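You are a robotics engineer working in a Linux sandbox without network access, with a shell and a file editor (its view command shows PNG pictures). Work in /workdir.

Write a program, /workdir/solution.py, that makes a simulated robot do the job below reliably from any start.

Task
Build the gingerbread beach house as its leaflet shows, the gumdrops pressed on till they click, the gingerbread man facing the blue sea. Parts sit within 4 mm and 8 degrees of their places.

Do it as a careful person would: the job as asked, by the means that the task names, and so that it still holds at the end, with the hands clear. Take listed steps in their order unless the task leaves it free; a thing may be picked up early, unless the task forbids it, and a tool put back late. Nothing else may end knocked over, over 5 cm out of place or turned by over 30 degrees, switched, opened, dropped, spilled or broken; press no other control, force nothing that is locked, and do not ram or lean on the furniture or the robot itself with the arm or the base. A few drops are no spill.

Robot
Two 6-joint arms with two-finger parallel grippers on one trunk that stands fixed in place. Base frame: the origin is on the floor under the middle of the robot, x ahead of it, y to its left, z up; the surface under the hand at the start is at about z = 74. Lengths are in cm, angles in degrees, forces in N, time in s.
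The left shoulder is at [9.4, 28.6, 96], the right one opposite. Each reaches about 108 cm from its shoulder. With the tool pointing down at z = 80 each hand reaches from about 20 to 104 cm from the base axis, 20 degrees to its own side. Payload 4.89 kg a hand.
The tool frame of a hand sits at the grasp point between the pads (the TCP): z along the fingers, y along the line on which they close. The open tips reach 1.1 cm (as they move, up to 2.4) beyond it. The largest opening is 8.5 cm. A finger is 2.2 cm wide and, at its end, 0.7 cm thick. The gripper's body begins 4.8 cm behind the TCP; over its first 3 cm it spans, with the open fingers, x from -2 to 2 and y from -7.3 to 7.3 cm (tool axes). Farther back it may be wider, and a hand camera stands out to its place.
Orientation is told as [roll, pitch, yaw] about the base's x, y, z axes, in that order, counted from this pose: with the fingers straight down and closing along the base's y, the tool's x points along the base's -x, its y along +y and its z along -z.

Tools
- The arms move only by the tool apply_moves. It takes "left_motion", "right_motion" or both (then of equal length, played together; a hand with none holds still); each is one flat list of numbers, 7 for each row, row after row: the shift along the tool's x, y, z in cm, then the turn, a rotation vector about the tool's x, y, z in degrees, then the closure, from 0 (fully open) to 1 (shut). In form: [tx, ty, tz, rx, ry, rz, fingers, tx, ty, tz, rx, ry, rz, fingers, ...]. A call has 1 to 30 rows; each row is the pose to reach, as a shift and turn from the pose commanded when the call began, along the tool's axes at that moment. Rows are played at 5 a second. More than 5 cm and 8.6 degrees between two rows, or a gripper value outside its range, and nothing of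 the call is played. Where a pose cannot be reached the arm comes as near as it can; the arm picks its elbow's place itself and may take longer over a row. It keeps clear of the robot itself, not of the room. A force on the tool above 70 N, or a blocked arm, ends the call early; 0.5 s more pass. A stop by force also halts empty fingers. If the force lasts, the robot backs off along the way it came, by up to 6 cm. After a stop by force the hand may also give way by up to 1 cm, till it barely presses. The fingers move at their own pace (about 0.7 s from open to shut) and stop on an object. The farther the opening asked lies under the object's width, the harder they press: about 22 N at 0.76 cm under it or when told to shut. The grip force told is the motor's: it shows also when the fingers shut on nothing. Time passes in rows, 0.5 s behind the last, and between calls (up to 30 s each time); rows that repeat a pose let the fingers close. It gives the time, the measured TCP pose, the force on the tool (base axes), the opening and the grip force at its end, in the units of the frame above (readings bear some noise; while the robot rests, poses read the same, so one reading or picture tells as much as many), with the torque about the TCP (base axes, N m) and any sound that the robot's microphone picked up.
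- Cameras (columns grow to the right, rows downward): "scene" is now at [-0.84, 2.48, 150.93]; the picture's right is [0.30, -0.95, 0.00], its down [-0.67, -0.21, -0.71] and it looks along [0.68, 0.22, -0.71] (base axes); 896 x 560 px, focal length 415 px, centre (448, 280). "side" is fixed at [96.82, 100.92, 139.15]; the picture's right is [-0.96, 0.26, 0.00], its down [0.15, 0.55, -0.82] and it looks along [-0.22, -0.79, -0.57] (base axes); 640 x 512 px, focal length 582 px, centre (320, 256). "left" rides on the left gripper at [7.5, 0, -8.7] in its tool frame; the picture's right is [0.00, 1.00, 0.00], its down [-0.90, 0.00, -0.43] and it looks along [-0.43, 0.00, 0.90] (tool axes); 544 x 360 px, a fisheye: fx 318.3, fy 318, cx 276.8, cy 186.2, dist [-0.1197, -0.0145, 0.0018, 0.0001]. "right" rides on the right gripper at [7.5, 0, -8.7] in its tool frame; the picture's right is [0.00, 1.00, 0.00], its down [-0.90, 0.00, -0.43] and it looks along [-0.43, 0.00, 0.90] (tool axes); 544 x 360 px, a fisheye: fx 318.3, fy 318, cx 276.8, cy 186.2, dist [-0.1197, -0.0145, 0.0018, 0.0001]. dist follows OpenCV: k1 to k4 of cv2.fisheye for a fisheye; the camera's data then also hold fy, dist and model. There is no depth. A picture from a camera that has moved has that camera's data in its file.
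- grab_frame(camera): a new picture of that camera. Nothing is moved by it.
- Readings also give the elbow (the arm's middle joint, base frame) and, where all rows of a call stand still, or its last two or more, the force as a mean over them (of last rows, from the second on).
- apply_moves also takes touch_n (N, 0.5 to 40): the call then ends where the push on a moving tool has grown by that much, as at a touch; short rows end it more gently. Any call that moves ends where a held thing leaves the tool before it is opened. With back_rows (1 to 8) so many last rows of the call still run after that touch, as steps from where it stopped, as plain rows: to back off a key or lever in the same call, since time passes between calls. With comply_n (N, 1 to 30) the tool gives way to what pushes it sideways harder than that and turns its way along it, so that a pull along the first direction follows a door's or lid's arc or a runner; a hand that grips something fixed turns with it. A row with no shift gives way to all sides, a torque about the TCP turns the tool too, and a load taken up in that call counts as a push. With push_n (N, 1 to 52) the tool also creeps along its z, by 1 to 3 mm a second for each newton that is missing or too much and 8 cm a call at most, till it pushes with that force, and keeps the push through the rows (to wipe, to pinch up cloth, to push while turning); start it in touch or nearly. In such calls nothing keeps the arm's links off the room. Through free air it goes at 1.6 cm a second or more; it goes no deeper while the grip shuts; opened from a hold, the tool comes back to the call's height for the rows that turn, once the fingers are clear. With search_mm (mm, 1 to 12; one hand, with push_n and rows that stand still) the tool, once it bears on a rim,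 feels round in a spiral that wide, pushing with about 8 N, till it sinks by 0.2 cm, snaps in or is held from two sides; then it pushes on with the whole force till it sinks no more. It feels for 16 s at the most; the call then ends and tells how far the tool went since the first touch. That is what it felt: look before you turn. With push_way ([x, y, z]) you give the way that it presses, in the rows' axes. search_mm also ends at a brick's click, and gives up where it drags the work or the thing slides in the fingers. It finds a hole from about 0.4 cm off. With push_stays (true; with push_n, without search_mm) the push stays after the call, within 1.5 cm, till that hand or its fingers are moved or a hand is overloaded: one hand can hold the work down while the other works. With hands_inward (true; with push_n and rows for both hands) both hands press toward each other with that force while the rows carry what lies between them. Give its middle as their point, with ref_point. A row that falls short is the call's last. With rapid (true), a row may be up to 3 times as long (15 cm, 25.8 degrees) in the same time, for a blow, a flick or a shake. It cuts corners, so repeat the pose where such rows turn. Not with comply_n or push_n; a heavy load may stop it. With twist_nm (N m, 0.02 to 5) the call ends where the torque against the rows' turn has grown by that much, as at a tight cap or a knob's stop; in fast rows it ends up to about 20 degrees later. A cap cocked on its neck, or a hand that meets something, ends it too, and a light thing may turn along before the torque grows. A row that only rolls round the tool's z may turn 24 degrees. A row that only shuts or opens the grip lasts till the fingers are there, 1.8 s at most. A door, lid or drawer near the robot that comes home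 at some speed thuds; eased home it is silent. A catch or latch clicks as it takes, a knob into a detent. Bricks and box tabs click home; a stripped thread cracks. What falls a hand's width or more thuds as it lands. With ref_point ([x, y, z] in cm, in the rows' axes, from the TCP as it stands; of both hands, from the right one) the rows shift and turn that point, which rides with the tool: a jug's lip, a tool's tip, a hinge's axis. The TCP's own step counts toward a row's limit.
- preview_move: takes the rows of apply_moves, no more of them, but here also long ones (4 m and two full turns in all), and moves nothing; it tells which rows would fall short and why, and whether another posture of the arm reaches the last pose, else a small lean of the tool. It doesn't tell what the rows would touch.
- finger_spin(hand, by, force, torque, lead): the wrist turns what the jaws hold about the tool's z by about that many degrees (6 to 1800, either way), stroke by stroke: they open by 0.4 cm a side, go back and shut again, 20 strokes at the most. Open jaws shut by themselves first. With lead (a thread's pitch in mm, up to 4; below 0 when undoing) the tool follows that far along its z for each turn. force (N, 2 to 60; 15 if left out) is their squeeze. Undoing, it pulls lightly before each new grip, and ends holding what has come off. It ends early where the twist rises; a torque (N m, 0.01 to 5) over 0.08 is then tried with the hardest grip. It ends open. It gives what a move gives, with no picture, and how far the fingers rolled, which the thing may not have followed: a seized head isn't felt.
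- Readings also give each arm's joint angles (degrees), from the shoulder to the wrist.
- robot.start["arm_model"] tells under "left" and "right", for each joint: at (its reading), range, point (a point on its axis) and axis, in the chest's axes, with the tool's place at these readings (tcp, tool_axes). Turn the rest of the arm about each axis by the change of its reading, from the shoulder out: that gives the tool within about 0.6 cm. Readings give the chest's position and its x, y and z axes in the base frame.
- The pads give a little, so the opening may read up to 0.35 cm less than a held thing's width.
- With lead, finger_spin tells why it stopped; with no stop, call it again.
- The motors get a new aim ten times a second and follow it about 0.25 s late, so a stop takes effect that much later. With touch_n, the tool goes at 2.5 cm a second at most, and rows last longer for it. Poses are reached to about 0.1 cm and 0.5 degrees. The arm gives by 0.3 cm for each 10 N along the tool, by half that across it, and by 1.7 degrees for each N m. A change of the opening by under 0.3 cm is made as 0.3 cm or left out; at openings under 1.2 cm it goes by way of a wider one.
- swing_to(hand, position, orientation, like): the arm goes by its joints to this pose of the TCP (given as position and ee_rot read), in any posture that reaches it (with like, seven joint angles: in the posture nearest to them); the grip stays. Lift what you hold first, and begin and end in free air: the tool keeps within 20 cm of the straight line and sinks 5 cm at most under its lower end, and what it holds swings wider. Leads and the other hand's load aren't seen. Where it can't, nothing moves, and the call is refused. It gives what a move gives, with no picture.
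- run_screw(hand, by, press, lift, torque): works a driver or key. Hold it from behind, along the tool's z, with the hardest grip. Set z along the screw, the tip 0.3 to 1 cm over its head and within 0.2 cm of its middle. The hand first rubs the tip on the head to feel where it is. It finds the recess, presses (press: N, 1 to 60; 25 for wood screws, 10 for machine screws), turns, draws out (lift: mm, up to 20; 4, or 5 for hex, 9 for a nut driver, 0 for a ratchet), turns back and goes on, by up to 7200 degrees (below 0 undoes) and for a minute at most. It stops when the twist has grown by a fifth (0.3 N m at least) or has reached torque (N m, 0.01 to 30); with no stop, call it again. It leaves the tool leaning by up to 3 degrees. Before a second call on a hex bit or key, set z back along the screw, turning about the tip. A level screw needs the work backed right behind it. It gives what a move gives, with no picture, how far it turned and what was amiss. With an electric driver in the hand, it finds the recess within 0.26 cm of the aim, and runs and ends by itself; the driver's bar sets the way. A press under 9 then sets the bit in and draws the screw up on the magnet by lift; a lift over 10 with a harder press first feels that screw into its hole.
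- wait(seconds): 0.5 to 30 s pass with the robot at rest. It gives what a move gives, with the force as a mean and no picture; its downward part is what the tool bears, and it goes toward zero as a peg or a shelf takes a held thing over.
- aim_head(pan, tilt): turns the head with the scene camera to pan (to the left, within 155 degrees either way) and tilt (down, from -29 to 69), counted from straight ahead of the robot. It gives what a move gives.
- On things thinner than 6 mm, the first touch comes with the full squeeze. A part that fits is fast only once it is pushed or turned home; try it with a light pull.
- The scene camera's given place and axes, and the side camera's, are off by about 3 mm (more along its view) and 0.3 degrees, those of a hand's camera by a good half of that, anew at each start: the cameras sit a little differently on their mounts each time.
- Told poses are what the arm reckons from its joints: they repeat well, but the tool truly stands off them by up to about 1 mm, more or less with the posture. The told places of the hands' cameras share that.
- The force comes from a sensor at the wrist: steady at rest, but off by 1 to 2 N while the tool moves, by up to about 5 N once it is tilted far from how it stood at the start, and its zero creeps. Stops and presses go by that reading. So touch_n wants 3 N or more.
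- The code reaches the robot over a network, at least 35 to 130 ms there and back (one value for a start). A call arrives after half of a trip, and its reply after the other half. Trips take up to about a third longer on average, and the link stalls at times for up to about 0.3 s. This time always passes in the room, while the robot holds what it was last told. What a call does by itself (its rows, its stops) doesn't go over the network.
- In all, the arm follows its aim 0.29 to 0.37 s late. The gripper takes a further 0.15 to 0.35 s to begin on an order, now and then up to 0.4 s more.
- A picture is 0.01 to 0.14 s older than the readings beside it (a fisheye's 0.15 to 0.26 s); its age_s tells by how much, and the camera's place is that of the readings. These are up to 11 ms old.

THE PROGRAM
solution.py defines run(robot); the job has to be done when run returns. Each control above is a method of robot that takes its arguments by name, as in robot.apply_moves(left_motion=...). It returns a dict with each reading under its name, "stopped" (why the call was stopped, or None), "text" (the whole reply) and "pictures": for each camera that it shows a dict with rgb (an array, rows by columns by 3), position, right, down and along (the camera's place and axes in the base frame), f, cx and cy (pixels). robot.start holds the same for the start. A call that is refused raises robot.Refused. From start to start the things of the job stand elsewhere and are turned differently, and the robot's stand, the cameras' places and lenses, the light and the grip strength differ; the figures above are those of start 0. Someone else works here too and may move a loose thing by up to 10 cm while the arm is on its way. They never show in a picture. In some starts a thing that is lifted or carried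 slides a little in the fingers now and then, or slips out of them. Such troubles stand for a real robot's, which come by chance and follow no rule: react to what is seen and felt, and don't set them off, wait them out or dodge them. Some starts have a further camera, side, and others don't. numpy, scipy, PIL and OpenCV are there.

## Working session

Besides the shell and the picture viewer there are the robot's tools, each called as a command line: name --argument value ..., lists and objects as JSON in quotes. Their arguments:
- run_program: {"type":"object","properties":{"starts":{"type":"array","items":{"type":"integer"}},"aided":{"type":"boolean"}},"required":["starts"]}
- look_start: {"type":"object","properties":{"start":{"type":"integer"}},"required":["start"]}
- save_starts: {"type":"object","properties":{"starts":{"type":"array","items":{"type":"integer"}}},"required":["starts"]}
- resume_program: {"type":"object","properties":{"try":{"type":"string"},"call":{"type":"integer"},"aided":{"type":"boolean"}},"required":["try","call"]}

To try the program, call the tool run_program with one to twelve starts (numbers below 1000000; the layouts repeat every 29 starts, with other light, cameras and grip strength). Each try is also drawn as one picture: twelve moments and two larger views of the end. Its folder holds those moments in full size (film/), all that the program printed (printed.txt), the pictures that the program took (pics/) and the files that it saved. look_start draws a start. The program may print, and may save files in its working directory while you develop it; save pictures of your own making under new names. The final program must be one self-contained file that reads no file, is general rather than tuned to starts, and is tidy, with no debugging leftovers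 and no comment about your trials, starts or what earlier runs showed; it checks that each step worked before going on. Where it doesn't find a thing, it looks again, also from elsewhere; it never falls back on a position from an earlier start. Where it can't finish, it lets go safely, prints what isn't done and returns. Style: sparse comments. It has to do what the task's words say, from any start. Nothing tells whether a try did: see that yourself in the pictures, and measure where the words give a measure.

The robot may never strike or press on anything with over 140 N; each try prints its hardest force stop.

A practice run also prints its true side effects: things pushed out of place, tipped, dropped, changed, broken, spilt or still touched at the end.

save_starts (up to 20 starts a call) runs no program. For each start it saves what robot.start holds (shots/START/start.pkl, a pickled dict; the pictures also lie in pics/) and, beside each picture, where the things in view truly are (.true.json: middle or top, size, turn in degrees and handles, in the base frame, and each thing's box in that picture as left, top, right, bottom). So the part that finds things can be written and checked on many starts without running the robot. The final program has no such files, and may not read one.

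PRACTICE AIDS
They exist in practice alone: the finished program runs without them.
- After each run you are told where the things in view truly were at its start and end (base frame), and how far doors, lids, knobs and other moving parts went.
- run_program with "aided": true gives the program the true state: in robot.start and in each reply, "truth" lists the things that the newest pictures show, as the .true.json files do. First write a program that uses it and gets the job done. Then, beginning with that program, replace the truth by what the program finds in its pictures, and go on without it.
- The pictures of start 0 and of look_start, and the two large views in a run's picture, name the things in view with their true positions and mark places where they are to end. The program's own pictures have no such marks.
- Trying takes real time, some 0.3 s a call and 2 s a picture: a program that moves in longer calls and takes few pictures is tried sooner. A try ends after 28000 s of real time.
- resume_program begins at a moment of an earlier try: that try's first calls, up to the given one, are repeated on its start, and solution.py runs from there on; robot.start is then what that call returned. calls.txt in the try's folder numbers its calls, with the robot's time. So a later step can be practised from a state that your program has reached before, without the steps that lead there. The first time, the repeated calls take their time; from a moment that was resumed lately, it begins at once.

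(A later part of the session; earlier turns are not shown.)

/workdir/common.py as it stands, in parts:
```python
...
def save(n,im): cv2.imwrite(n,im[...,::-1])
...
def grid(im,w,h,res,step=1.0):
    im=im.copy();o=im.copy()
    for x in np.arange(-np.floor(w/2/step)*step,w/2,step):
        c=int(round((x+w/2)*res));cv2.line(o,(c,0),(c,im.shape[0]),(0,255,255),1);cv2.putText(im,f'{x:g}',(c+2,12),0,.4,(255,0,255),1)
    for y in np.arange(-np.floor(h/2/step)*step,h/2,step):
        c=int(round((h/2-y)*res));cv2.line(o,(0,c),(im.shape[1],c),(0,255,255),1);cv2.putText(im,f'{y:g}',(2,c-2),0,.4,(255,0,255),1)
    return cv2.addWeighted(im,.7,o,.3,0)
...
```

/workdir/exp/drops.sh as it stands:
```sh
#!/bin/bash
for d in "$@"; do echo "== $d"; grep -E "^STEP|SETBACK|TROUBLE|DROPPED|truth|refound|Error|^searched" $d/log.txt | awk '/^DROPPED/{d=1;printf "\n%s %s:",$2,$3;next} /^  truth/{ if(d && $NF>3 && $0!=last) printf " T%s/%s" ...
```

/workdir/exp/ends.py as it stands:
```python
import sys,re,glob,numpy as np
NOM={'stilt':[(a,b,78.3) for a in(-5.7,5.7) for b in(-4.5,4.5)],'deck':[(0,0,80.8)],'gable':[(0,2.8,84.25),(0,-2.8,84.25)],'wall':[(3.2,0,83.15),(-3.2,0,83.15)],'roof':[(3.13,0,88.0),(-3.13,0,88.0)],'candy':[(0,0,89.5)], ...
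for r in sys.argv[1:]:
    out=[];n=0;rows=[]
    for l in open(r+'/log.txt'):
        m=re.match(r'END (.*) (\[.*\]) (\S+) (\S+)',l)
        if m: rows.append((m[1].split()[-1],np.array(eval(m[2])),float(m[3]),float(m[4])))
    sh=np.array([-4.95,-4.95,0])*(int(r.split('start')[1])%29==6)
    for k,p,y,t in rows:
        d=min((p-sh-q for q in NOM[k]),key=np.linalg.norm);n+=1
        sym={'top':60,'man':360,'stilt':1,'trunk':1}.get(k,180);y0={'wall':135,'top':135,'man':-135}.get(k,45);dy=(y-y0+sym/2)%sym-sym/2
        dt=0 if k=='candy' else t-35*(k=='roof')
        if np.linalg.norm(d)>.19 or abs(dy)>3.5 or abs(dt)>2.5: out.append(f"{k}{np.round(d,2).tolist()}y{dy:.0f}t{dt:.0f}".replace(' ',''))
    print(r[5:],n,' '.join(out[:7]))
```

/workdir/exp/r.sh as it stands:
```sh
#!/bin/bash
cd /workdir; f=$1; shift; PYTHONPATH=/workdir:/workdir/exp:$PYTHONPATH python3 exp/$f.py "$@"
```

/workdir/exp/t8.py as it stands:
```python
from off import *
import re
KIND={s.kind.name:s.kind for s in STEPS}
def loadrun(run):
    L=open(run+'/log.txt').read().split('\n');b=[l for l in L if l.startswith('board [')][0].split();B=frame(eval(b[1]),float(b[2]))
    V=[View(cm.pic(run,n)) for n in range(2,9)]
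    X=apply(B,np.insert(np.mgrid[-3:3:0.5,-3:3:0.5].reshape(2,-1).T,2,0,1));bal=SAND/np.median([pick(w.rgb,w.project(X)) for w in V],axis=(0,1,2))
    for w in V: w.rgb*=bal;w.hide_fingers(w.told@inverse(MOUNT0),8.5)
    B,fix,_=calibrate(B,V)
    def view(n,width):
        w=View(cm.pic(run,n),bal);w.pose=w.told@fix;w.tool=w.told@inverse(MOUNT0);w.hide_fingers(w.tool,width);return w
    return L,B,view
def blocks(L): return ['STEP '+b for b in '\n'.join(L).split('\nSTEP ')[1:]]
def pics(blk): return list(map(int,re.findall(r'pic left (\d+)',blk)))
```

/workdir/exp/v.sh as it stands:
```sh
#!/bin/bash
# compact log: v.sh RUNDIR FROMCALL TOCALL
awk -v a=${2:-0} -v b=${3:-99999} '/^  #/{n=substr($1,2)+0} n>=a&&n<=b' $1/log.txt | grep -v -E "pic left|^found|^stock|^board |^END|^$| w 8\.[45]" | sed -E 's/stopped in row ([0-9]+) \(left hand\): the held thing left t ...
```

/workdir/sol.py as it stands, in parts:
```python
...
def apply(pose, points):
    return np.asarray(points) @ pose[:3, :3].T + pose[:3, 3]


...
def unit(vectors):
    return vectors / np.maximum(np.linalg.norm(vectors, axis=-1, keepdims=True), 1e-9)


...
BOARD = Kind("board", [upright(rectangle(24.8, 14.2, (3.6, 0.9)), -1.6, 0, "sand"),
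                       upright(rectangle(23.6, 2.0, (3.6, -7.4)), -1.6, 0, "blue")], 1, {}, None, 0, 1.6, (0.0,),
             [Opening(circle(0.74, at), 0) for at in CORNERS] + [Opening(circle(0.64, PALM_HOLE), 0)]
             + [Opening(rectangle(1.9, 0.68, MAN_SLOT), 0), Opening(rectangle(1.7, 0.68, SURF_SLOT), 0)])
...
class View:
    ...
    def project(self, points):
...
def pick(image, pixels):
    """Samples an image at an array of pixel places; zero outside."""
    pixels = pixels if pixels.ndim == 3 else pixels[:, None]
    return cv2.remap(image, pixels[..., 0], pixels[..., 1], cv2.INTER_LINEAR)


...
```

run_program --starts '[213,214,216,217,218,219,221,222]' --aided true

```text
start 213: the program ran to its end; ended at 3158 s after 1847 calls; force stops 0; side effects: none; picture: runs/026_start213/film.png
truly, at the start (base frame, cm): candy stilt middle [59.9, 22.8, 77.9], turned -135.0 degrees; candy stilt middle [56.5, 19.4, 77.9], turned -135.0 degrees; candy stilt middle [53.1, 16.1, 77.9], turned -135.0 degrees; candy stilt middle [49.7, 12.7, 77.9], turned -135.0 degrees; gingerbread deck middle [106.3, 36.5, 76.0], turned -135.0 degrees; gingerbread gable middle [100.5, 44.5, 79.8], turned -135.0 degrees; gingerbread wall middle [94.0, 51.0, 77.6], turned -135.0 degrees; gingerbread roof middle [81.2, 42.9, 75.8], turned -117.0 degrees; gingerbread gable middle [97.2, 47.7, 79.8], turned -135.0 degrees; gingerbread wall middle [90.7, 54.2, 77.6], turned -135.0 degrees; gingerbread roof middle [66.8, 29.4, 75.8], turned 90.0 degrees; ridge candy middle [87.1, 45.5, 76.2], turned -135.0 degrees; palm trunk middle [61.3, 3.0, 81.6], turned -135.0 degrees; palm top middle [66.3, 10.0, 75.6], turned 146.0 degrees; cookie surfboard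 middle [62.6, 15.9, 78.6], turned -135.0 degrees; gingerbread man middle [56.4, 9.8, 78.3], turned -135.0 degrees
truly, at the end (base frame, cm): candy stilt middle [83.3, 21.4, 78.3], turned -119.0 degrees; candy stilt middle [91.4, 29.5, 78.3], turned -132.0 degrees; candy stilt middle [89.7, 15.1, 78.3], turned -136.0 degrees; candy stilt middle [97.8, 23.2, 78.3], turned -132.0 degrees; gingerbread deck middle [90.5, 22.3, 80.8], turned -135.0 degrees; gingerbread gable middle [88.4, 24.3, 84.3], turned -135.0 degrees; gingerbread wall middle [92.8, 24.6, 83.1], turned 135.0 degrees; gingerbread roof middle [92.6, 24.6, 88.0], turned -134.0 degrees; gingerbread gable middle [92.6, 20.3, 84.2], turned -135.0 degrees; gingerbread wall middle [88.3, 20.0, 83.1], turned 136.0 degrees; gingerbread roof middle [88.2, 20.2, 88.0], turned 46.0 degrees; ridge candy middle [87.4, 45.2, 76.2], turned -135.0 degrees; palm trunk middle [83.4, 11.6, 82.0], turned -120.0 degrees; palm top middle [83.5, 11.6, 88.2], turned 137.0 degrees; cookie surfboard middle [62.3, 16.2, 78.6], turned -135.0 degrees; gingerbread man middle [77.9, 15.9, 78.6], turned -135.0 degrees
Trying again: the stilt left the fingers.
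Trying again: the green gumdrop left the fingers.
Trying again: the wall left the fingers.
Trying again: the roof left the fingers.
Trying again: the surfboard left the fingers.
Trying again: the fingers missed the surfboard.
Trying again: the fingers missed the surfboard.
Trying again: the fingers missed the surfboard.
Trying again: the surfboard left the fingers.
Trying again: the fingers missed the surfboard.
Trying again: the surfboard left the fingers.
Trying again: the surfboard left the fingers.
Trying again: the fingers missed the surfboard.
Trying again: the fingers missed the surfboard.
The beach house is built.

start 214: the program ran to its end; ended at 2654 s after 1633 calls; force stops 0; side effects: none; picture: runs/026_start214/film.png
truly, at the start (base frame, cm): candy stilt middle [59.9, 22.8, 77.9], turned -135.0 degrees; candy stilt middle [56.5, 19.4, 77.9], turned -135.0 degrees; candy stilt middle [53.1, 16.1, 77.9], turned -135.0 degrees; candy stilt middle [49.7, 12.7, 77.9], turned -135.0 degrees; gingerbread deck middle [108.7, 39.1, 76.0], turned -52.0 degrees; gingerbread gable middle [100.5, 44.5, 79.8], turned -135.0 degrees; gingerbread wall middle [94.0, 51.0, 77.6], turned -135.0 degrees; gingerbread roof middle [81.9, 40.3, 75.8], turned -135.0 degrees; gingerbread gable middle [97.2, 47.7, 79.8], turned -135.0 degrees; gingerbread wall middle [90.7, 54.2, 77.6], turned -135.0 degrees; gingerbread roof middle [71.6, 37.0, 75.8], turned -114.0 degrees; ridge candy middle [87.1, 45.5, 76.2], turned -135.0 degrees; palm trunk middle [61.3, 3.0, 81.6], turned -135.0 degrees; palm top middle [71.3, 8.3, 75.6], turned -14.0 degrees; cookie surfboard middle [62.6, 15.9, 78.6], turned -135.0 degrees; gingerbread man middle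 [56.4, 9.8, 78.3], turned -135.0 degrees
truly, at the end (base frame, cm): candy stilt middle [83.3, 21.5, 78.3], turned -120.0 degrees; candy stilt middle [91.4, 29.6, 78.3], turned -135.0 degrees; candy stilt middle [89.7, 15.1, 78.3], turned -135.0 degrees; candy stilt middle [97.8, 23.2, 78.3], turned -123.0 degrees; gingerbread deck middle [90.5, 22.3, 80.8], turned -135.0 degrees; gingerbread gable middle [88.5, 24.4, 84.2], turned -135.0 degrees; gingerbread wall middle [88.3, 20.1, 83.1], turned 135.0 degrees; gingerbread roof middle [92.7, 24.6, 88.0], turned -135.0 degrees; gingerbread gable middle [92.6, 20.4, 84.2], turned -135.0 degrees; gingerbread wall middle [92.8, 24.6, 83.1], turned 135.0 degrees; gingerbread roof middle [88.2, 20.3, 88.0], turned -135.0 degrees; ridge candy middle [90.5, 22.4, 89.5], turned -135.0 degrees; palm trunk middle [83.4, 11.6, 82.0], turned -121.0 degrees; palm top middle [83.4, 11.7, 88.2], turned 13.0 degrees; cookie surfboard middle [78.9, 20.4, 79.0], turned 45.0 degrees; gingerbread man middle [77.9, 16.0, 78.6], turned -135.0 degrees
Trying again: the stilt left the fingers.
Trying again: the red gumdrop left the fingers.
Trying again: the gable left the fingers.
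Trying again: the wall left the fingers.
Trying again: the palm top left the fingers.
Trying again: the surfboard left the fingers.
Trying again: the surfboard left the fingers.
Trying again: the fingers missed the surfboard.
Trying again: the surfboard left the fingers.
Trying again: the surfboard left the fingers.
Trying again: the surfboard left the fingers.
Trying again: the surfboard left the fingers.
The beach house is built.

start 216: the program ran to its end; ended at 2035 s after 1105 calls; force stops 0; side effects: none; picture: runs/026_start216/film.png
truly, at the start (base frame, cm): candy stilt middle [59.9, 22.8, 77.9], turned -135.0 degrees; candy stilt middle [56.5, 19.4, 77.9], turned -135.0 degrees; candy stilt middle [53.1, 16.1, 77.9], turned -135.0 degrees; candy stilt middle [49.7, 12.7, 77.9], turned -135.0 degrees; gingerbread deck middle [107.7, 31.9, 76.0], turned -125.0 degrees; gingerbread gable middle [100.5, 44.5, 79.8], turned -135.0 degrees; gingerbread wall middle [94.0, 51.0, 77.6], turned -135.0 degrees; gingerbread roof middle [79.1, 42.6, 75.8], turned -132.0 degrees; gingerbread gable middle [97.2, 47.7, 79.8], turned -135.0 degrees; gingerbread wall middle [90.7, 54.2, 77.6], turned -135.0 degrees; gingerbread roof middle [75.4, 33.8, 75.8], turned -135.0 degrees; ridge candy middle [87.1, 45.5, 76.2], turned -135.0 degrees; palm trunk middle [61.3, 3.0, 81.6], turned -135.0 degrees; palm top middle [73.0, 2.6, 75.6], turned -89.0 degrees; cookie surfboard middle [62.6, 15.9, 78.6], turned -135.0 degrees; gingerbread man middle [56.4, 9.8, 78.3], turned -135.0 degrees
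truly, at the end (base frame, cm): candy stilt middle [83.3, 21.5, 78.3], turned -132.0 degrees; candy stilt middle [89.7, 15.1, 78.3], turned -149.0 degrees; candy stilt middle [91.4, 29.5, 78.3], turned -122.0 degrees; candy stilt middle [97.8, 23.2, 78.3], turned -120.0 degrees; gingerbread deck middle [90.5, 22.3, 80.8], turned -136.0 degrees; gingerbread gable middle [88.5, 24.3, 84.2], turned -135.0 degrees; gingerbread wall middle [94.2, 50.8, 77.7], turned -135.0 degrees; gingerbread roof middle [88.2, 20.1, 88.0], turned -135.0 degrees; gingerbread gable middle [92.4, 20.3, 84.2], turned -135.0 degrees; gingerbread wall middle [92.2, 52.7, 77.3], turned -135.0 degrees; gingerbread roof middle [92.7, 24.5, 88.0], turned -135.0 degrees; ridge candy middle [90.5, 22.3, 89.5], turned -135.0 degrees; palm trunk middle [83.4, 11.6, 82.0], turned -117.0 degrees; palm top middle [83.4, 11.5, 88.2], turned -104.0 degrees; cookie surfboard middle [78.9, 20.4, 79.0], turned -135.0 degrees; gingerbread man middle [77.9, 16.0, 78.6], turned -135.0 degrees
Trying again: the stilt left the fingers.
Trying again: the stilt left the fingers.
Trying again: the red gumdrop left the fingers.
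Trying again: the wall left the fingers.
Trying again: the wall is not where it was.
Trying again: the roof left the fingers.
Trying again: the palm trunk left the fingers.
The beach house is built.

start 217: the program ran to its end; ended at 4481 s after 2468 calls; force stops 0; side effects: none; picture: runs/026_start217/film.png
truly, at the start (base frame, cm): candy stilt middle [59.9, 22.8, 77.9], turned -135.0 degrees; candy stilt middle [56.5, 19.4, 77.9], turned -135.0 degrees; candy stilt middle [53.1, 16.1, 77.9], turned -135.0 degrees; candy stilt middle [49.7, 12.7, 77.9], turned -135.0 degrees; gingerbread deck middle [106.2, 33.9, 76.0], turned -138.0 degrees; gingerbread gable middle [100.5, 44.5, 79.8], turned -135.0 degrees; gingerbread wall middle [94.0, 51.0, 77.6], turned -135.0 degrees; gingerbread roof middle [81.9, 40.3, 75.8], turned -135.0 degrees; gingerbread gable middle [97.2, 47.7, 79.8], turned -135.0 degrees; gingerbread wall middle [90.7, 54.2, 77.6], turned -135.0 degrees; gingerbread roof middle [73.3, 36.8, 75.8], turned 38.0 degrees; ridge candy middle [87.1, 45.5, 76.2], turned -135.0 degrees; palm trunk middle [61.3, 3.0, 81.6], turned -135.0 degrees; palm top middle [69.8, 3.6, 75.6], turned 24.0 degrees; cookie surfboard middle [62.6, 15.9, 78.6], turned -135.0 degrees; gingerbread man middle [56.4, 9.8, 78.3], turned -135.0 degrees
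truly, at the end (base frame, cm): candy stilt middle [89.7, 15.1, 78.3], turned -137.0 degrees; candy stilt middle [91.4, 29.5, 78.3], turned -136.0 degrees; candy stilt middle [97.8, 23.2, 78.3], turned -122.0 degrees; candy stilt middle [83.3, 21.5, 78.3], turned -81.0 degrees; gingerbread deck middle [90.5, 22.3, 80.8], turned -135.0 degrees; gingerbread gable middle [88.5, 24.3, 84.2], turned -135.0 degrees; gingerbread wall middle [88.2, 20.1, 83.1], turned 135.0 degrees; gingerbread roof middle [88.3, 20.1, 88.0], turned -134.0 degrees; gingerbread gable middle [92.5, 20.4, 84.2], turned -135.0 degrees; gingerbread wall middle [92.7, 24.6, 83.1], turned 135.0 degrees; gingerbread roof middle [92.7, 24.6, 88.0], turned 46.0 degrees; ridge candy middle [90.5, 22.4, 89.5], turned -134.0 degrees; palm trunk middle [83.5, 11.6, 82.0], turned -122.0 degrees; palm top middle [83.4, 11.6, 88.2], turned 14.0 degrees; cookie surfboard middle [62.5, 15.9, 78.6], turned -135.0 degrees; gingerbread man middle [77.9, 16.0, 78.6], turned -135.0 degrees
Trying again: the stilt left the fingers.
Trying again: the stilt left the fingers.
Trying again: the red gumdrop left the fingers.
Trying again: the fingers did not get round the red gumdrop.
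Trying again: the fingers did not get round the red gumdrop.
Trying again: the fingers did not get round the red gumdrop.
Trying again: the fingers did not get round the red gumdrop.
Trying again: the fingers did not get round the red gumdrop.
Trying again: the fingers did not get round the red gumdrop.
Trying again: the fingers did not get round the red gumdrop.
Trying again: the fingers did not get round the red gumdrop.
Trying again: the fingers did not get round the red gumdrop.
Trying again: the fingers did not get round the red gumdrop.
Trying again: the fingers did not get round the red gumdrop.
Trying again: the wall left the fingers.
Trying again: the palm top left the fingers.
Trying again: the surfboard left the fingers.
Trying again: the surfboard left the fingers.
Trying again: the fingers missed the surfboard.
Trying again: the fingers missed the surfboard.
Trying again: the fingers missed the surfboard.
Trying again: the surfboard left the fingers.
Trying again: the fingers missed the surfboard.
Trying again: the fingers missed the surfboard.
Trying again: the surfboard left the fingers.
Trying again: the fingers missed the surfboard.
The beach house is built.

start 218: the program ran to its end; ended at 1533 s after 836 calls; force stops 0; side effects: none; picture: runs/026_start218/film.png
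truly, at the start (base frame, cm): candy stilt middle [59.9, 22.8, 77.9], turned -135.0 degrees; candy stilt middle [56.5, 19.4, 77.9], turned -135.0 degrees; candy stilt middle [53.1, 16.1, 77.9], turned -135.0 degrees; candy stilt middle [49.7, 12.7, 77.9], turned -135.0 degrees; gingerbread deck middle [106.3, 36.5, 76.0], turned -135.0 degrees; gingerbread gable middle [100.5, 44.5, 79.8], turned -135.0 degrees; gingerbread wall middle [94.0, 51.0, 77.6], turned -135.0 degrees; gingerbread roof middle [79.7, 42.8, 75.8], turned -61.0 degrees; gingerbread gable middle [97.2, 47.7, 79.8], turned -135.0 degrees; gingerbread wall middle [90.7, 54.2, 77.6], turned -135.0 degrees; gingerbread roof middle [67.6, 33.7, 75.8], turned 132.0 degrees; ridge candy middle [87.1, 45.5, 76.2], turned -135.0 degrees; palm trunk middle [61.3, 3.0, 81.6], turned -135.0 degrees; palm top middle [69.2, -0.1, 75.6], turned 104.0 degrees; cookie surfboard middle [62.6, 15.9, 78.6], turned -135.0 degrees; gingerbread man middle [56.4, 9.8, 78.3], turned -135.0 degrees
truly, at the end (base frame, cm): candy stilt middle [89.7, 15.1, 78.3], turned -135.0 degrees; candy stilt middle [83.3, 21.5, 78.3], turned 97.0 degrees; candy stilt middle [91.4, 29.5, 78.3], turned -119.0 degrees; candy stilt middle [97.8, 23.2, 78.3], turned -121.0 degrees; gingerbread deck middle [90.5, 22.4, 80.8], turned -135.0 degrees; gingerbread gable middle [88.5, 24.3, 84.2], turned -135.0 degrees; gingerbread wall middle [88.3, 20.0, 83.1], turned -45.0 degrees; gingerbread roof middle [92.7, 24.5, 88.0], turned -135.0 degrees; gingerbread gable middle [92.5, 20.3, 84.2], turned -135.0 degrees; gingerbread wall middle [92.8, 24.5, 83.1], turned 135.0 degrees; gingerbread roof middle [88.3, 20.1, 88.0], turned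 -135.0 degrees; ridge candy middle [90.5, 22.2, 89.5], turned -135.0 degrees; palm trunk middle [83.4, 11.6, 82.0], turned -120.0 degrees; palm top middle [83.4, 11.6, 88.2], turned 135.0 degrees; cookie surfboard middle [79.1, 20.2, 79.1], turned -135.0 degrees; gingerbread man middle [77.9, 16.0, 78.6], turned -135.0 degrees
Trying again: the stilt left the fingers.
Trying again: the green gumdrop left the fingers.
Trying again: the wall left the fingers.
Trying again: the palm top left the fingers.
Trying again: the gingerbread man left the fingers.
The beach house is built.

start 219: the program ran to its end; ended at 1774 s after 981 calls; force stops 0; side effects: none; picture: runs/026_start219/film.png
truly, at the start (base frame, cm): candy stilt middle [59.9, 22.8, 77.9], turned -135.0 degrees; candy stilt middle [56.5, 19.4, 77.9], turned -135.0 degrees; candy stilt middle [53.1, 16.1, 77.9], turned -135.0 degrees; candy stilt middle [49.7, 12.7, 77.9], turned -135.0 degrees; gingerbread deck middle [106.2, 35.1, 76.0], turned -172.0 degrees; gingerbread gable middle [100.5, 44.5, 79.8], turned -135.0 degrees; gingerbread wall middle [94.0, 51.0, 77.6], turned -135.0 degrees; gingerbread roof middle [81.9, 40.3, 75.8], turned -135.0 degrees; gingerbread gable middle [97.2, 47.7, 79.8], turned -135.0 degrees; gingerbread wall middle [90.7, 54.2, 77.6], turned -135.0 degrees; gingerbread roof middle [75.4, 33.8, 75.8], turned -135.0 degrees; ridge candy middle [87.1, 45.5, 76.2], turned -135.0 degrees; palm trunk middle [61.3, 3.0, 81.6], turned -135.0 degrees; palm top middle [78.3, 3.2, 75.6], turned -160.0 degrees; cookie surfboard middle [62.6, 15.9, 78.6], turned -135.0 degrees; gingerbread man middle [56.4, 9.8, 78.3], turned -135.0 degrees
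truly, at the end (base frame, cm): candy stilt middle [83.3, 21.5, 78.3], turned -143.0 degrees; candy stilt middle [91.3, 29.6, 78.3], turned -135.0 degrees; candy stilt middle [89.6, 15.1, 78.3], turned -136.0 degrees; candy stilt middle [97.7, 23.2, 78.3], turned -123.0 degrees; gingerbread deck middle [90.5, 22.3, 80.8], turned -135.0 degrees; gingerbread gable middle [88.5, 24.2, 84.2], turned -135.0 degrees; gingerbread wall middle [88.2, 20.1, 83.1], turned 135.0 degrees; gingerbread roof middle [88.3, 20.1, 88.0], turned -135.0 degrees; gingerbread gable middle [92.4, 20.3, 84.2], turned -135.0 degrees; gingerbread wall middle [92.8, 24.6, 83.1], turned 135.0 degrees; gingerbread roof middle [92.7, 24.5, 88.0], turned -135.0 degrees; ridge candy middle [90.4, 22.4, 89.5], turned -135.0 degrees; palm trunk middle [83.4, 11.6, 82.0], turned -156.0 degrees; palm top middle [83.5, 11.6, 88.2], turned -166.0 degrees; cookie surfboard middle [79.0, 20.3, 79.0], turned -135.0 degrees; gingerbread man middle [77.9, 16.0, 78.6], turned -135.0 degrees
Trying again: the stilt left the fingers.
Trying again: the red gumdrop left the fingers.
Trying again: the gable left the fingers.
Trying again: the palm trunk left the fingers.
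Trying again: the palm top left the fingers.
The beach house is built.

start 221: the program ran to its end; ended at 3368 s after 1810 calls; force stops 0; side effects: gb drop on the floor; picture: runs/026_start221/film.png
truly, at the start (base frame, cm): candy stilt middle [59.9, 22.8, 77.9], turned -135.0 degrees; candy stilt middle [56.5, 19.4, 77.9], turned -135.0 degrees; candy stilt middle [53.1, 16.1, 77.9], turned -135.0 degrees; candy stilt middle [49.7, 12.7, 77.9], turned -135.0 degrees; gingerbread deck middle [106.3, 36.5, 76.0], turned -135.0 degrees; gingerbread gable middle [100.5, 44.5, 79.8], turned -135.0 degrees; gingerbread wall middle [94.0, 51.0, 77.6], turned -135.0 degrees; gingerbread roof middle [78.7, 44.6, 75.8], turned -120.0 degrees; gingerbread gable middle [97.2, 47.7, 79.8], turned -135.0 degrees; gingerbread wall middle [90.7, 54.2, 77.6], turned -135.0 degrees; gingerbread roof middle [70.5, 37.1, 75.8], turned -49.0 degrees; ridge candy middle [87.1, 45.5, 76.2], turned -135.0 degrees; palm trunk middle [61.3, 3.0, 81.6], turned -135.0 degrees; palm top middle [66.8, 6.2, 75.6], turned -70.0 degrees; cookie surfboard middle [62.6, 15.9, 78.6], turned -135.0 degrees; gingerbread man middle [56.4, 9.8, 78.3], turned -135.0 degrees
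truly, at the end (base frame, cm): candy stilt middle [83.3, 21.5, 78.3], turned -140.0 degrees; candy stilt middle [91.4, 29.5, 78.3], turned -136.0 degrees; candy stilt middle [89.7, 15.1, 78.3], turned -135.0 degrees; candy stilt middle [97.7, 23.2, 78.3], turned -122.0 degrees; gingerbread deck middle [90.5, 22.3, 80.8], turned -135.0 degrees; gingerbread gable middle [84.6, 11.9, 76.8], turned 124.0 degrees; gingerbread wall middle [94.0, 51.0, 77.6], turned -135.0 degrees; gingerbread roof middle [78.7, 44.6, 75.8], turned -120.0 degrees; gingerbread gable middle [92.5, 20.3, 84.2], turned -134.0 degrees; gingerbread wall middle [90.7, 54.2, 77.6], turned -135.0 degrees; gingerbread roof middle [70.5, 37.1, 75.8], turned -49.0 degrees; ridge candy middle [87.1, 45.5, 76.2], turned -135.0 degrees; palm trunk middle [67.5, 0.1, 76.2], turned -111.0 degrees; palm top middle [66.8, 6.2, 75.6], turned -70.0 degrees; cookie surfboard middle [78.9, 20.3, 79.0], turned -135.0 degrees; gingerbread man middle [77.9, 15.9, 78.6], turned -135.0 degrees
Trying again: the stilt left the fingers.
Trying again: the red gumdrop left the fingers.
Trying again: the gable left the fingers.
Trying again: the palm trunk left the fingers.
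Trying again: the palm trunk does not sit in its place.
Trying again: the palm trunk did not go into its place.
Trying again: the palm trunk did not go into its place.
Trying again: the palm trunk did not go into its place.
Trying again: the palm trunk did not go into its place.
The beach house is built.

start 222: the program ran to its end; ended at 2848 s after 1653 calls; force stops 0; side effects: none; picture: runs/026_start222/film.png
truly, at the start (base frame, cm): candy stilt middle [59.9, 22.8, 77.9], turned -135.0 degrees; candy stilt middle [56.5, 19.4, 77.9], turned -135.0 degrees; candy stilt middle [53.1, 16.1, 77.9], turned -135.0 degrees; candy stilt middle [49.7, 12.7, 77.9], turned -135.0 degrees; gingerbread deck middle [108.8, 38.3, 76.0], turned -56.0 degrees; gingerbread gable middle [100.5, 44.5, 79.8], turned -135.0 degrees; gingerbread wall middle [94.0, 51.0, 77.6], turned -135.0 degrees; gingerbread roof middle [82.0, 41.5, 75.8], turned -37.0 degrees; gingerbread gable middle [97.2, 47.7, 79.8], turned -135.0 degrees; gingerbread wall middle [90.7, 54.2, 77.6], turned -135.0 degrees; gingerbread roof middle [75.4, 33.8, 75.8], turned -135.0 degrees; ridge candy middle [87.1, 45.5, 76.2], turned -135.0 degrees; palm trunk middle [61.3, 3.0, 81.6], turned -135.0 degrees; palm top middle [65.5, 27.6, 75.6], turned 95.0 degrees; cookie surfboard middle [62.6, 15.9, 78.6], turned -135.0 degrees; gingerbread man middle [56.4, 9.8, 78.3], turned -135.0 degrees
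truly, at the end (base frame, cm): candy stilt middle [83.3, 21.5, 78.3], turned -121.0 degrees; candy stilt middle [91.4, 29.5, 78.3], turned -135.0 degrees; candy stilt middle [89.7, 15.1, 78.3], turned -135.0 degrees; candy stilt middle [97.8, 23.2, 78.3], turned -124.0 degrees; gingerbread deck middle [90.5, 22.4, 80.8], turned -135.0 degrees; gingerbread gable middle [88.5, 24.4, 84.2], turned -135.0 degrees; gingerbread wall middle [88.3, 20.1, 83.1], turned 134.0 degrees; gingerbread roof middle [88.3, 20.1, 88.0], turned 45.0 degrees; gingerbread gable middle [92.5, 20.3, 84.2], turned -135.0 degrees; gingerbread wall middle [92.8, 24.6, 83.1], turned 135.0 degrees; gingerbread roof middle [92.8, 24.5, 88.0], turned -135.0 degrees; ridge candy middle [90.6, 22.3, 89.5], turned -135.0 degrees; palm trunk middle [83.4, 11.6, 82.0], turned -120.0 degrees; palm top middle [83.4, 11.7, 88.2], turned 75.0 degrees; cookie surfboard middle [69.5, 19.3, 76.2], turned -157.0 degrees; gingerbread man middle [77.9, 16.0, 78.6], turned -136.0 degrees
Trying again: the stilt left the fingers.
Trying again: the green gumdrop left the fingers.
Trying again: the wall left the fingers.
Trying again: the ridge left the fingers.
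Trying again: the surfboard left the fingers.
Trying again: the fingers missed the surfboard.
Trying again: the surfboard left the fingers.
Trying again: the fingers missed the surfboard.
Trying again: the surfboard left the fingers.
Trying again: the surfboard left the fingers.
Trying again: the fingers missed the surfboard.
Trying again: the fingers missed the surfboard.
Trying again: the fingers missed the surfboard.
The beach house is built.
```

```bash
cd /workdir; exp/drops.sh runs/026_start2*; python3 exp/ends.py runs/026_start2*
```

```text
== runs/026_start213

stilt 0: R0.89[30.51,-13.54,78.82]/0
green gumdrop: R0.89[26.26,8.74,75.71]/0
wall 3: T[-20.36,-4.24,76.3]/90 R0.8[-20.44,-4.38,76.25]/89 R0.62[-16.47,21.29,74.55]/0 T[-19.45,-8.98,76.9]/27 rearr-wall rearr-wall
roof 2: T[-8.7,9.26,88.0]/35 R0.77[4.76,-10.31,75.83]/0 T[-8.7,9.26,88.0]/35 !!TROUBLE the ridge cannot be gripped where it lies
surfboard lift: T[18.74,-6.29,78.6]/6 R0.61[-9.86,0.47,76.62]/89 rearr-surfboard [fingers missed the surfboard] R0.3[-9.8,0.48,76.67]/91 rearr-surfboard [fingers missed the surfboard] R0.15[-9.82,0.49,76.63]/90 rearr-surfboard [fingers missed the surfboard] R0.08[-9.84,0.48,76.59]/90 rearr-surfboard R0.65[-9.42,0.47,76.59]/90 rearr-surfboard [fingers missed the surfboard] R0.61[-9.86,0.48,76.57]/90 rearr-surfboard R0.66[-9.35,0.5,76.56]/89 rearr-surfboard R0.7[-9.35,0.5,76.56]/90 rearr-surfboard [fingers missed the
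== runs/026_start214

stilt lift: R0.86[30.18,-12.72,77.8]/0
red gumdrop: R0.94[2.74,-9.68,75.79]/0
gable lift: R0.73[-28.25,-3.86,79.85]/0 R0.87[-28.21,-13.04,77.65]/0
palm top: T[13.01,8.77,76.5]/18 R0.62[13.01,8.74,76.56]/18
surfboard lift: T[21.64,-7.07,75.9]/88 R0.59[-9.7,0.59,76.65]/91 rearr-surfboard R0.85[21.7,-7.11,75.92]/88 rearr-surfboard [fingers missed the surfboard] R0.42[21.56,-7.28,75.93]/91 T[21.5,-7.21,75.9]/92 rearr-surfboard R0.84[21.7,-7.19,75.9]/95 T[21.64,-7.21,75.9]/95 rearr-surfboard R0.86[21.79,-7.19,75.9]/91 T[21.71,-7.14,75.9]/92 rearr-surfboard R0.85[21.94,-7.08,75.86]/95 T[21.92,-7.07,75.9]/95 rearr-surfboard rearr-surfboard R0.78[19.84,5.61,75.24]/90 T[19.8,5.66,75.2]/90 rearr-surfboard
== runs/026_start216

stilt 4: R0.9[7.79,-5.61,77.79]/0 R0.87[10.11,-6.26,77.81]/0
red gumdrop: R0.89[26.96,-3.06,75.78]/0 rearr-red T[-28.28,-8.2,77.7]/7 T[-28.21,-10.96,77.3]/62 [wall is not where it was] R0.81[-28.18,-11.0,77.32]/61 T[-28.28,-8.2,77.7]/7 T[-28.21,-10.96,77.3]/62 R0.82[-28.19,-8.22,77.65]/7 T[-28.28,-8.2,77.7]/7 T[-28.21,-10.96,77.3]/62 !!TROUBLE the wall cannot be gripped where it lies !!TROUBLE the wall cannot be gripped where it lies
roof 4: R0.76[-2.56,-8.54,75.88]/0
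palm trunk: R0.7[28.9,2.37,81.54]/0
== runs/026_start217

stilt 2: T[25.53,-10.82,75.6]/90 R0.76[25.53,-10.93,75.62]/91 rearr-stilt R0.81[25.89,-10.62,75.61]/90 T[25.88,-10.61,75.6]/90 rearr-stilt
red gumdrop: R0.84[-0.59,-2.06,75.81]/0 [fingers did not get round the red gumd] R0.42[-0.6,-2.06,75.79]/0 [fingers did not get round the red gumd] R0.21[-0.6,-2.05,75.8]/0 [fingers did not get round the red gumd] R0.1[-0.61,-2.04,75.81]/0 [fingers did not get round the red gumd] R0.05[-0.6,-2.07,75.8]/0 [fingers did not get round the red gumd] R0.03[-0.59,-2.05,75.81]/0 [fingers did not get round the red gumd] R0.01[-0.6,-2.05,75.79]/0 [fingers did not get round the red gumd] R0.01[-0.61,-2.05,75.81]/0 [fingers di
wall lift: R0.86[-28.23,-8.57,77.65]/0
palm top: T[12.87,10.47,76.5]/18 R0.64[12.91,10.42,76.56]/18
surfboard lift: R0.67[-9.28,0.53,76.68]/89 rearr-surfboard R0.58[-9.13,0.51,76.82]/92 rearr-surfboard [fingers missed the surfboard] R0.61[-9.79,0.54,76.73]/93 rearr-surfboard [fingers missed the surfboard] R0.3[-9.8,0.56,76.67]/92 rearr-surfboard [fingers missed the surfboard] R0.15[-9.79,0.55,76.71]/92 rearr-surfboard R0.62[-9.8,0.52,76.66]/91 rearr-surfboard [fingers missed the surfboard] R0.3[-9.83,0.56,76.7]/92 rearr-surfboard [fingers missed the surfboard] R0.15[-9.78,0.56,76.64]/92 rearr-surfboard R0.66[-9.3
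== runs/026_start218

stilt 7: T[-1.41,-5.23,75.6]/90 R0.81[-1.43,-5.25,75.67]/89 T[-1.41,-5.23,75.6]/90
green gumdrop: R0.94[8.32,14.76,77.36]/0
wall 3: T[-24.61,-9.05,76.1]/90 R0.8[-24.61,-9.16,76.09]/89 T[-24.61,-9.05,76.1]/90 rearr-wall
palm top: R0.67[22.72,10.46,75.72]/0
gingerbread man: R0.74[27.39,-5.99,78.49]/0
== runs/026_start219

stilt 1: R0.88[10.78,-7.41,77.87]/0
red gumdrop: R0.9[-9.98,1.12,77.47]/5
gable lift: R0.66[-28.31,-3.82,79.83]/0
palm trunk: T[12.73,8.63,76.7]/79 R0.5[11.34,9.03,77.03]/79 rearr-palm R0.63[16.56,14.22,75.72]/0
palm top: R0.64[16.46,14.2,75.72]/0
== runs/026_start221

stilt 3: R0.81[4.03,0.34,79.46]/0 rearr-green rearr-green
red gumdrop: !!TROUBLE the red gumdrop is nowhere to be seen
gable 6: T[-5.44,6.43,84.9]/9 T[-5.44,6.43,84.9]/9 !!TROUBLE the gable is nowhere to be seen
palm trunk: T[17.61,16.76,75.5]/90 R0.76[17.57,16.74,75.54]/90 rearr-palm R0.46[0.83,16.78,76.93]/73 T[-0.28,18.95,76.2]/107 [palm trunk does not sit in its place] rearr-palm [palm trunk did not go into its place] R0.76[31.91,1.4,76.32]/74 T[31.96,1.41,76.3]/75 [palm trunk did not go into its place] R0.73[26.11,8.67,76.23]/97 T[26.09,8.7,76.2]/97 rearr-palm [palm trunk did not go into its place] R0.71[25.37,8.37,76.22]/97 T[25.39,8.41,76.2]/97 rearr-palm [palm trunk did not go into its place] !!TROUBLE the palm tru
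== runs/026_start222

stilt lift: R0.89[30.1,-12.76,77.81]/0
green gumdrop: R0.9[13.01,16.75,75.78]/0
wall lift: R0.9[-28.24,-13.07,77.63]/0
ridge lift: T[-19.59,-9.83,76.2]/22 R0.71[-19.57,-9.9,76.23]/0
surfboard 0: T[11.46,-3.39,76.2]/86 R0.61[-9.5,0.54,76.63]/90 rearr-surfboard [fingers missed the surfboard] R0.59[-9.77,0.59,76.59]/92 rearr-surfboard R0.58[-9.49,0.56,76.81]/92 rearr-surfboard [fingers missed the surfboard] R0.29[-9.47,0.54,76.65]/90 rearr-surfboard R0.6[-9.73,0.57,76.75]/93 rearr-surfboard R0.65[-9.09,0.54,76.82]/87 rearr-surfboard [fingers missed the surfboard] R0.55[-9.26,0.58,76.78]/92 rearr-surfboard [fingers missed the surfboard] R0.28[-9.09,0.57,76.73]/87 rearr-surfboard [fingers missed th
026_start213 16 candy[-13.97,-18.37,-13.3]y0t0 surfboard[14.69,-8.81,-0.45]y0t6
026_start214 16 roof[-0.05,-0.2,0.0]y0t0
026_start216 16 wall[-19.53,-17.52,-5.45]y-90t7 wall[-19.46,-20.28,-5.85]y-90t62
026_start217 16 surfboard[14.76,-8.46,-0.45]y0t0
026_start218 16 surfboard[-0.02,0.24,0.05]y0t3
026_start219 16 
026_start221 16 gable[11.56,0.4,-7.45]y79t90 wall[-19.53,-17.81,-5.55]y-90t0 roof[-4.26,-24.1,-12.2]y15t-35 wall[-19.46,-22.4,-5.55]y-90t0 roof[0.58,-24.59,-12.2]y86t-35 candy[-13.97,-18.8,-13.3]y0t0 trunk[19.4,-3.15,-5.8]y0t97
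026_start222 16 surfboard[7.41,-5.91,-2.85]y-22t86
```

```bash
cd /workdir && exp/v.sh runs/026_start213 | grep -A75 "DROPPED surf" | grep -v -E "^sightings|^blobs|^SCAN|^SEARCH|^searched" | cut -c1-165
```

```text
DROPPED surfboard lift 3 9 [18.02,-6.02,87.19]
 #905 0 s1.5 [18.02,-6.02,87.18] F [-0.2,0.8,-1.1] w 1.29 0.0 held [-0.53,0.26,8.59] y-180 t6
 #906 pic scene 333
 truth cookie surfboard [18.74,-6.29,78.6] -135.0 6
SETBACK the surfboard left the fingers
 #907 3 [18.02,-6.02,87.18] F [-0.2,0.8,-1.1] w 2.5 0.1 held [-0.53,0.26,8.59] y-180 t6
 #908 4 [17.47,-6.02,91.12] F [0.0,0.4,-1.6] w 2.5 0.1 held [-0.55,0.24,12.57] y-180 t6
refound surfboard 0.61 [-9.86,0.47,76.62] 136.24 89.44
 truth cookie surfboard [18.74,-6.29,78.6] -135.0 6
STEP rearrange surfboard [-9.86,0.47,76.62] [-4.97,-4.94,75.12] [140.0,26.0,0.0] [50.78,48.53,1.26] 2.04 7.53 1380
 #1002 17 [-17.77,-2.0,84.08] F [-1.6,0.4,1.3] w 8.23 0.0 held [-9.11,36.0,1.59] y-275 t6
 #1004 5 [-9.68,-1.28,82.0] F [-2.0,0.7,1.0] w 8.23 0.1 held [-8.21,27.87,-0.27] y-275 t6
relook 0.66 0.62 0.61 [0.02,-0.1,0.01] [0.34,-0.3,-0.25]
 #1006 3 [-9.7,-0.24,80.06] F [-2.1,1.0,1.0] w 8.23 0.1 held [-7.97,27.88,-2.59] y-274 t6
 #1007 6 t5 [-9.86,0.69,78.08] F [-1.9,0.4,0.6] w 8.23 0.1 held [-8.28,27.87,-4.65] y-275 t6
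at grasp [-0.02,-0.03,0.01]
 #1008 3 [-9.86,0.68,78.34] F [-3.2,0.5,4.4] w 7.18 1.7 held [-8.32,27.89,-4.4] y-275 t6
SETBACK the fingers missed the surfboard
refound surfboard 0.3 [-9.8,0.48,76.67] 136.75 91.88
 truth cookie surfboard [18.74,-6.29,78.6] -135.0 6
STEP rearrange surfboard [-9.8,0.48,76.67] [-4.97,-4.94,75.12] [140.0,26.0,0.0] [53.65,51.69,5.68] 2.61 7.26 1240
relook 0.68 0.61 0.3 [0.0,-0.05,-0.07] [-0.28,0.48,0.31]
at grasp [-0.03,-0.06,-0.09]
 #1111 3 [-10.01,1.13,78.42] F [-2.4,1.3,3.3] w 6.86 1.4 held [-9.1,27.89,-4.6] y-276 t6
SETBACK the fingers missed the surfboard
 #1112 3 [-10.0,1.13,78.44] F [-1.8,0.4,1.2] w 8.03 0.1 held [-9.11,27.88,-4.58] y-276 t6
 #1113 5 [-9.81,-0.6,81.82] F [-1.6,-0.3,0.5] w 8.03 0.0 held [-9.14,27.82,-0.52] y-276 t6
refound surfboard 0.15 [-9.82,0.49,76.63] 136.19 90.9
 truth cookie surfboard [18.74,-6.29,78.6] -135.0 6
STEP rearrange surfboard [-9.82,0.49,76.63] [-4.95,-4.93,75.12] [140.0,26.0,0.0] [52.57,50.51,4.05] 2.65 7.26 1220
relook 0.69 0.61 0.15 [-0.03,-0.02,-0.04] [-0.02,0.27,0.69]
at grasp [-0.08,-0.02,-0.04]
 #1214 3 [-10.13,1.2,78.42] F [-2.2,2.2,4.4] w 6.86 1.1 held [-9.25,27.96,-4.71] y-276 t6
SETBACK the fingers missed the surfboard
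 #1215 3 [-10.1,1.2,78.43] F [-2.4,0.7,1.4] w 8.11 0.0 held [-9.25,27.93,-4.7] y-276 t6
 #1216 4 [-9.81,-0.48,81.72] F [-2.6,0.7,1.0] w 8.11 0.1 held [-9.25,27.79,-0.86] y-276 t6
refound surfboard 0.08 [-9.84,0.48,76.59] 136.84 90.28
 truth cookie surfboard [18.74,-6.29,78.6] -135.0 6
STEP rearrange surfboard [-9.84,0.48,76.59] [-5.0,-4.94,75.12] [140.0,26.0,0.0] [51.56,50.02,2.48] 2.06 7.53 1220
 #1311 17 [-17.61,-1.94,84.1] F [-1.5,0.5,1.0] w 8.23 0.0 held [-9.21,35.82,1.67] y-275 t6
 #1313 5 [-9.73,-1.24,82.03] F [-2.8,0.6,1.3] w 8.23 0.0 held [-8.3,27.91,-0.25] y-275 t6
relook 0.69 0.63 0.08 [0.01,-0.07,-0.05] [-0.39,0.52,-0.02]
 #1315 3 [-9.73,-0.31,80.04] F [-2.0,1.2,1.4] w 8.23 0.3 held [-8.23,27.86,-2.07] y-275 t6
 #1316 6 t5 [-9.91,0.71,78.1] F [-2.7,0.5,1.4] w 8.23 0.0 held [-8.32,27.97,-4.27] y-275 t6
```

```bash
cd /workdir && grep -n -E "^STEP|SETBACK|TROUBLE|DROPPED|^refound|^stock.* 0\.[0-4][0-9]* 0|^SEARCH|^placed" runs/026_start213/log.txt | sed -n '/DROPPED wall/,/DROPPED surf/p' | cut -c1-170; grep -E "^END" runs/026_start213/log.txt | grep -E "ridge|roof"
```

```text
596:DROPPED wall  3 19 [-19.2,-3.08,92.05]
601:SETBACK the wall left the fingers
652:stock ridge 0.23 0.75
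653:SEARCH wall 156
669:refound wall 0.8 [-20.44,-4.38,76.25] 163.38 89.64
672:SEARCH ridge 162
722:refound ridge 0.62 [-16.47,21.29,74.55] 54.66 0.07
726:STEP wall 1.41 [-28.28,-8.63,74.78] [45.06,0.0,-0.01] [-44.82,0.0,0.0] 0.0
750:placed 0.81 [-0.03,-0.19,0.21] [-0.05,0.09,-0.38] 0.71
799:stock ridge 0.43 0.62
801:STEP rearrange wall [-20.44,-4.38,76.25] [-6.32,-11.03,75.12] [-20.0,14.0,0.0] [10.14,-2.44,1.34] 1.84 5.61 2020
869:stock ridge 0.43 0.62
918:stock ridge 0.44 0.62
920:STEP rearrange wall [-4.88,-8.68,75.12] [27.58,-6.36,104.0] [13.44,0.0,0.0] [25.0,0.0,-45.0] 0.0 5.5 12
940:STEP wall 0.57 [27.58,-6.36,104.0] [25.0,0.0,0.0] [-44.82,0.0,0.0] 0.0
967:placed 0.72 [-0.04,0.09,-0.18] [0.01,-0.21,0.6] 0.57
969:STEP roof 1.43 [-13.59,-11.93,74.81] [17.74,-26.0,0.0] [5.72,0.31,-23.93] 0.0
993:placed 0.72 [0.0,-0.16,0.29] [-0.01,6.58,-0.04] 0.76
995:STEP roof 1.26 [6.2,-12.65,74.84] [60.7,14.0,0.0] [14.78,-16.49,17.4] 0.0
1007:DROPPED roof  2 16 [2.84,-2.8,89.16]
1012:SETBACK the roof left the fingers
1060:stock ridge 0.43 0.62
1061:SEARCH roof 283
1078:refound roof 0.77 [4.76,-10.31,75.83] -2.47 0.5
1083:STEP roof 1.25 [4.76,-10.32,74.88] [57.65,13.83,0.49] [14.78,-16.49,17.4] 0.0
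1107:placed 0.88 [-0.04,-0.15,0.06] [-0.88,0.81,0.73] 0.74
1153:stock ridge 0.49 0.62
1154:TROUBLE the ridge cannot be gripped where it lies
1158:STEP palm trunk 0.05 [28.66,2.23,74.77] [-29.96,0.01,-0.01] [-14.87,0.07,-0.02] 0.0
1182:placed 0.78 [-0.01,-0.02,-0.04] [0.35,-0.18,0.0] 0.75
1184:STEP palm top 0.08 [20.27,0.79,74.84] [-4.11,0.0,0.0] [-14.87,0.07,-0.02] 0.0
1210:placed 0.76 [-0.01,0.04,0.08] [-0.63,-0.46,1.51] 0.74
1212:STEP gingerbread man 10.32 [27.39,-5.98,76.03] [-134.88,56.0,0.01] [-134.95,55.95,-0.09] 0.0
1238:placed 0.85 [-0.08,0.06,-0.24] [0.65,0.37,-0.79] 0.76
1240:STEP surfboard 2.0 [18.69,-5.99,74.86] [44.58,8.0,0.0] [45.13,8.05,0.05] 0.0
1251:DROPPED surfboard lift 3 9 [18.02,-6.02,87.19]
END gingerbread roof [-3.08,-0.13,88.0] -134.0 35
END gingerbread roof [3.15,-0.13,88.0] 46.0 35
END ridge candy [-13.97,-18.37,76.2] -135.0 22
```

```bash
cd /workdir && exp/v.sh runs/026_start217 | grep -A34 "DROPPED red" | grep -v -E "^sightings|^blobs|^SCAN|^SEARCH|^searched" | cut -c1-165; grep -E "^STEP|^at grasp" runs/026_start217/log.txt | grep -A1 "STEP red" | cut -c1-120 | grep -v '^--' | head -30
```

```text
DROPPED red gumdrop 4 12 [-11.29,4.82,88.69]
 #443 0 s1.5 [-11.27,4.84,88.7] F [-0.1,0.5,0.2] w 2.19 0.0 
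 #444 pic scene 179
SETBACK the red gumdrop left the fingers
 #445 3 [-11.27,4.84,88.7] F [-0.1,0.5,0.2] w 3.4 0.1 
 #446 4 [-11.24,4.81,92.7] F [0.3,1.3,0.2] w 3.4 0.0 
refound red gumdrop 0.84 [-0.59,-2.06,75.81] -0.1 0.0
STEP red gumdrop 0.15 [-0.59,-2.06,74.98] [-30.1,0.0,0.0] [0.0,0.0,0.0] 0.0
 #500 21 [7.16,-0.01,84.09] F [0.3,1.2,0.3] w 3.48 0.0 
 #502 5 [-0.67,-1.99,82.07] F [0.4,1.2,0.4] w 3.48 0.1 
relook 0.94 0.94 0.84 [-0.02,-0.01,0.03] [0.0,0.0,0.03]
 #504 3 [-0.49,-2.09,79.91] F [0.3,1.1,0.7] w 3.0 0.0 
 #505 6 t5 [-0.6,-2.07,78.87] F [0.5,0.8,1.8] w 3.0 0.1 TOUCH4 
at grasp [-0.01,-0.02,-1.17]
SETBACK the fingers did not get round the red gumdrop
 #506 3 [-0.6,-2.07,78.88] F [0.4,1.3,0.8] w 4.21 0.0 
 #507 5 [-0.6,-2.09,82.84] F [0.0,1.4,0.3] w 4.21 0.1 
refound red gumdrop 0.42 [-0.6,-2.06,75.79] -0.13 0.0
STEP red gumdrop 0.29 [25.21,-8.86,74.93] [-44.24,-8.0,0.0] [0.0,-8.0,0.0] 0.0
 #560 23 [17.23,-9.78,84.05] F [0.9,0.9,0.4] w 3.51 0.1 
 #562 5 [25.2,-9.69,82.0] F [0.6,1.0,0.5] w 3.51 0.1 
relook 0.95 0.96 0.89 [0.1,-0.25,0.01] [0.0,0.0,0.03]
 #564 3 [25.31,-9.11,79.87] F [0.3,1.2,0.4] w 2.92 0.1 
STEP red gumdrop 0.01 [15.52,1.14,74.94] [-14.26,0.0,0.0] [0.0,0.0,0.0] 0.0
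at grasp [-0.07,0.01,-0.03]
STEP red gumdrop 0.15 [-0.59,-2.06,74.98] [-30.1,0.0,0.0] [0.0,0.0,0.0] 0.0
at grasp [-0.01,-0.02,-1.17]
STEP red gumdrop 0.29 [25.21,-8.86,74.93] [-44.24,-8.0,0.0] [0.0,-8.0,0.0] 0.0
at grasp [0.0,0.06,-0.04]
STEP red gumdrop 0.32 [-0.6,-2.06,74.96] [-60.13,0.0,0.0] [0.0,0.0,0.0] 0.0
at grasp [0.05,-0.02,-1.21]
STEP red gumdrop 1.07 [-0.6,-2.05,74.97] [-30.36,-20.0,0.0] [0.0,-20.0,0.0] 0.0
at grasp [0.15,-0.14,-0.51]
STEP red gumdrop 0.59 [-0.61,-2.04,74.98] [-30.39,14.0,0.0] [0.0,14.0,0.0] 0.0
at grasp [-0.28,0.2,-1.15]
STEP red gumdrop 0.77 [-0.6,-2.07,74.97] [-59.78,-14.0,0.0] [0.0,-14.0,0.0] 0.0
at grasp [0.04,-0.16,-0.71]
STEP red gumdrop 1.15 [-0.59,-2.05,74.98] [-59.98,14.0,0.0] [0.0,14.0,0.0] 0.0
at grasp [-0.18,0.26,-1.15]
STEP red gumdrop 3.93 [-0.6,-2.05,74.97] [104.74,38.0,0.0] [60.0,38.0,0.0] 0.0
at grasp [0.08,-0.39,-0.54]
STEP red gumdrop 4.23 [-0.61,-2.05,74.98] [-0.08,0.0,0.0] [0.0,0.0,0.0] 0.0
at grasp [0.02,0.05,-1.16]
STEP red gumdrop 4.48 [-0.59,-2.06,74.98] [-0.11,-26.0,0.0] [0.0,-26.0,0.0] 0.0
at grasp [0.34,0.07,-0.86]
STEP red gumdrop 1.36 [-0.58,-2.03,74.97] [-79.16,-2.35,-0.69] [0.0,0.0,0.0] 0.0
at grasp [0.03,0.03,-1.2]
STEP red gumdrop 5.05 [-0.6,-2.04,74.97] [0.21,14.0,0.0] [0.0,14.0,0.0] 0.0
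at grasp [-0.29,-0.01,-1.17]
```

```bash
cd /workdir && export OMP_NUM_THREADS=1; cat > exp/t48.py <<'E'
from t8 import *
L,B,view=loadrun('runs/023_start205')
V=[view(n,8.5) for n in range(2,29)]
res=24;W,H=32,24
i,j=np.meshgrid(np.arange(W*res),np.arange(H*res));out=[]
for z in (0,-0.8):
    X=apply(B,np.dstack([(i+.5)/res-W/2+3.6,H/2-(j+.5)/res,np.full(i.shape,z)]))
    tot=np.zeros((*i.shape,3));w=np.zeros(i.shape)
    for v in V:
        p=v.project(X);d=unit(v.eye-X)[...,2];k=pick(v.usable,p)*d**40/np.linalg.norm(v.eye-X,axis=2)**2
        tot+=pick(v.rgb,p)*k[...,None];w+=k
    im=np.clip(tot/(w[...,None]+1e-30),0,255).astype(np.uint8)
    for s in BOARD.solids:
        r=s.rings[0][:,:2];cv2.polylines(im,[np.round(np.c_[(r[:,0]-3.6+W/2)*res,(H/2-r[:,1])*res]).astype(np.int32)],True,(255,0,255),1)
    out.append(cm.grid(im,W,H,res,2.0))
save('o.png',np.hstack(out))
E
exp/r.sh t48
```

```text
(no output)
```

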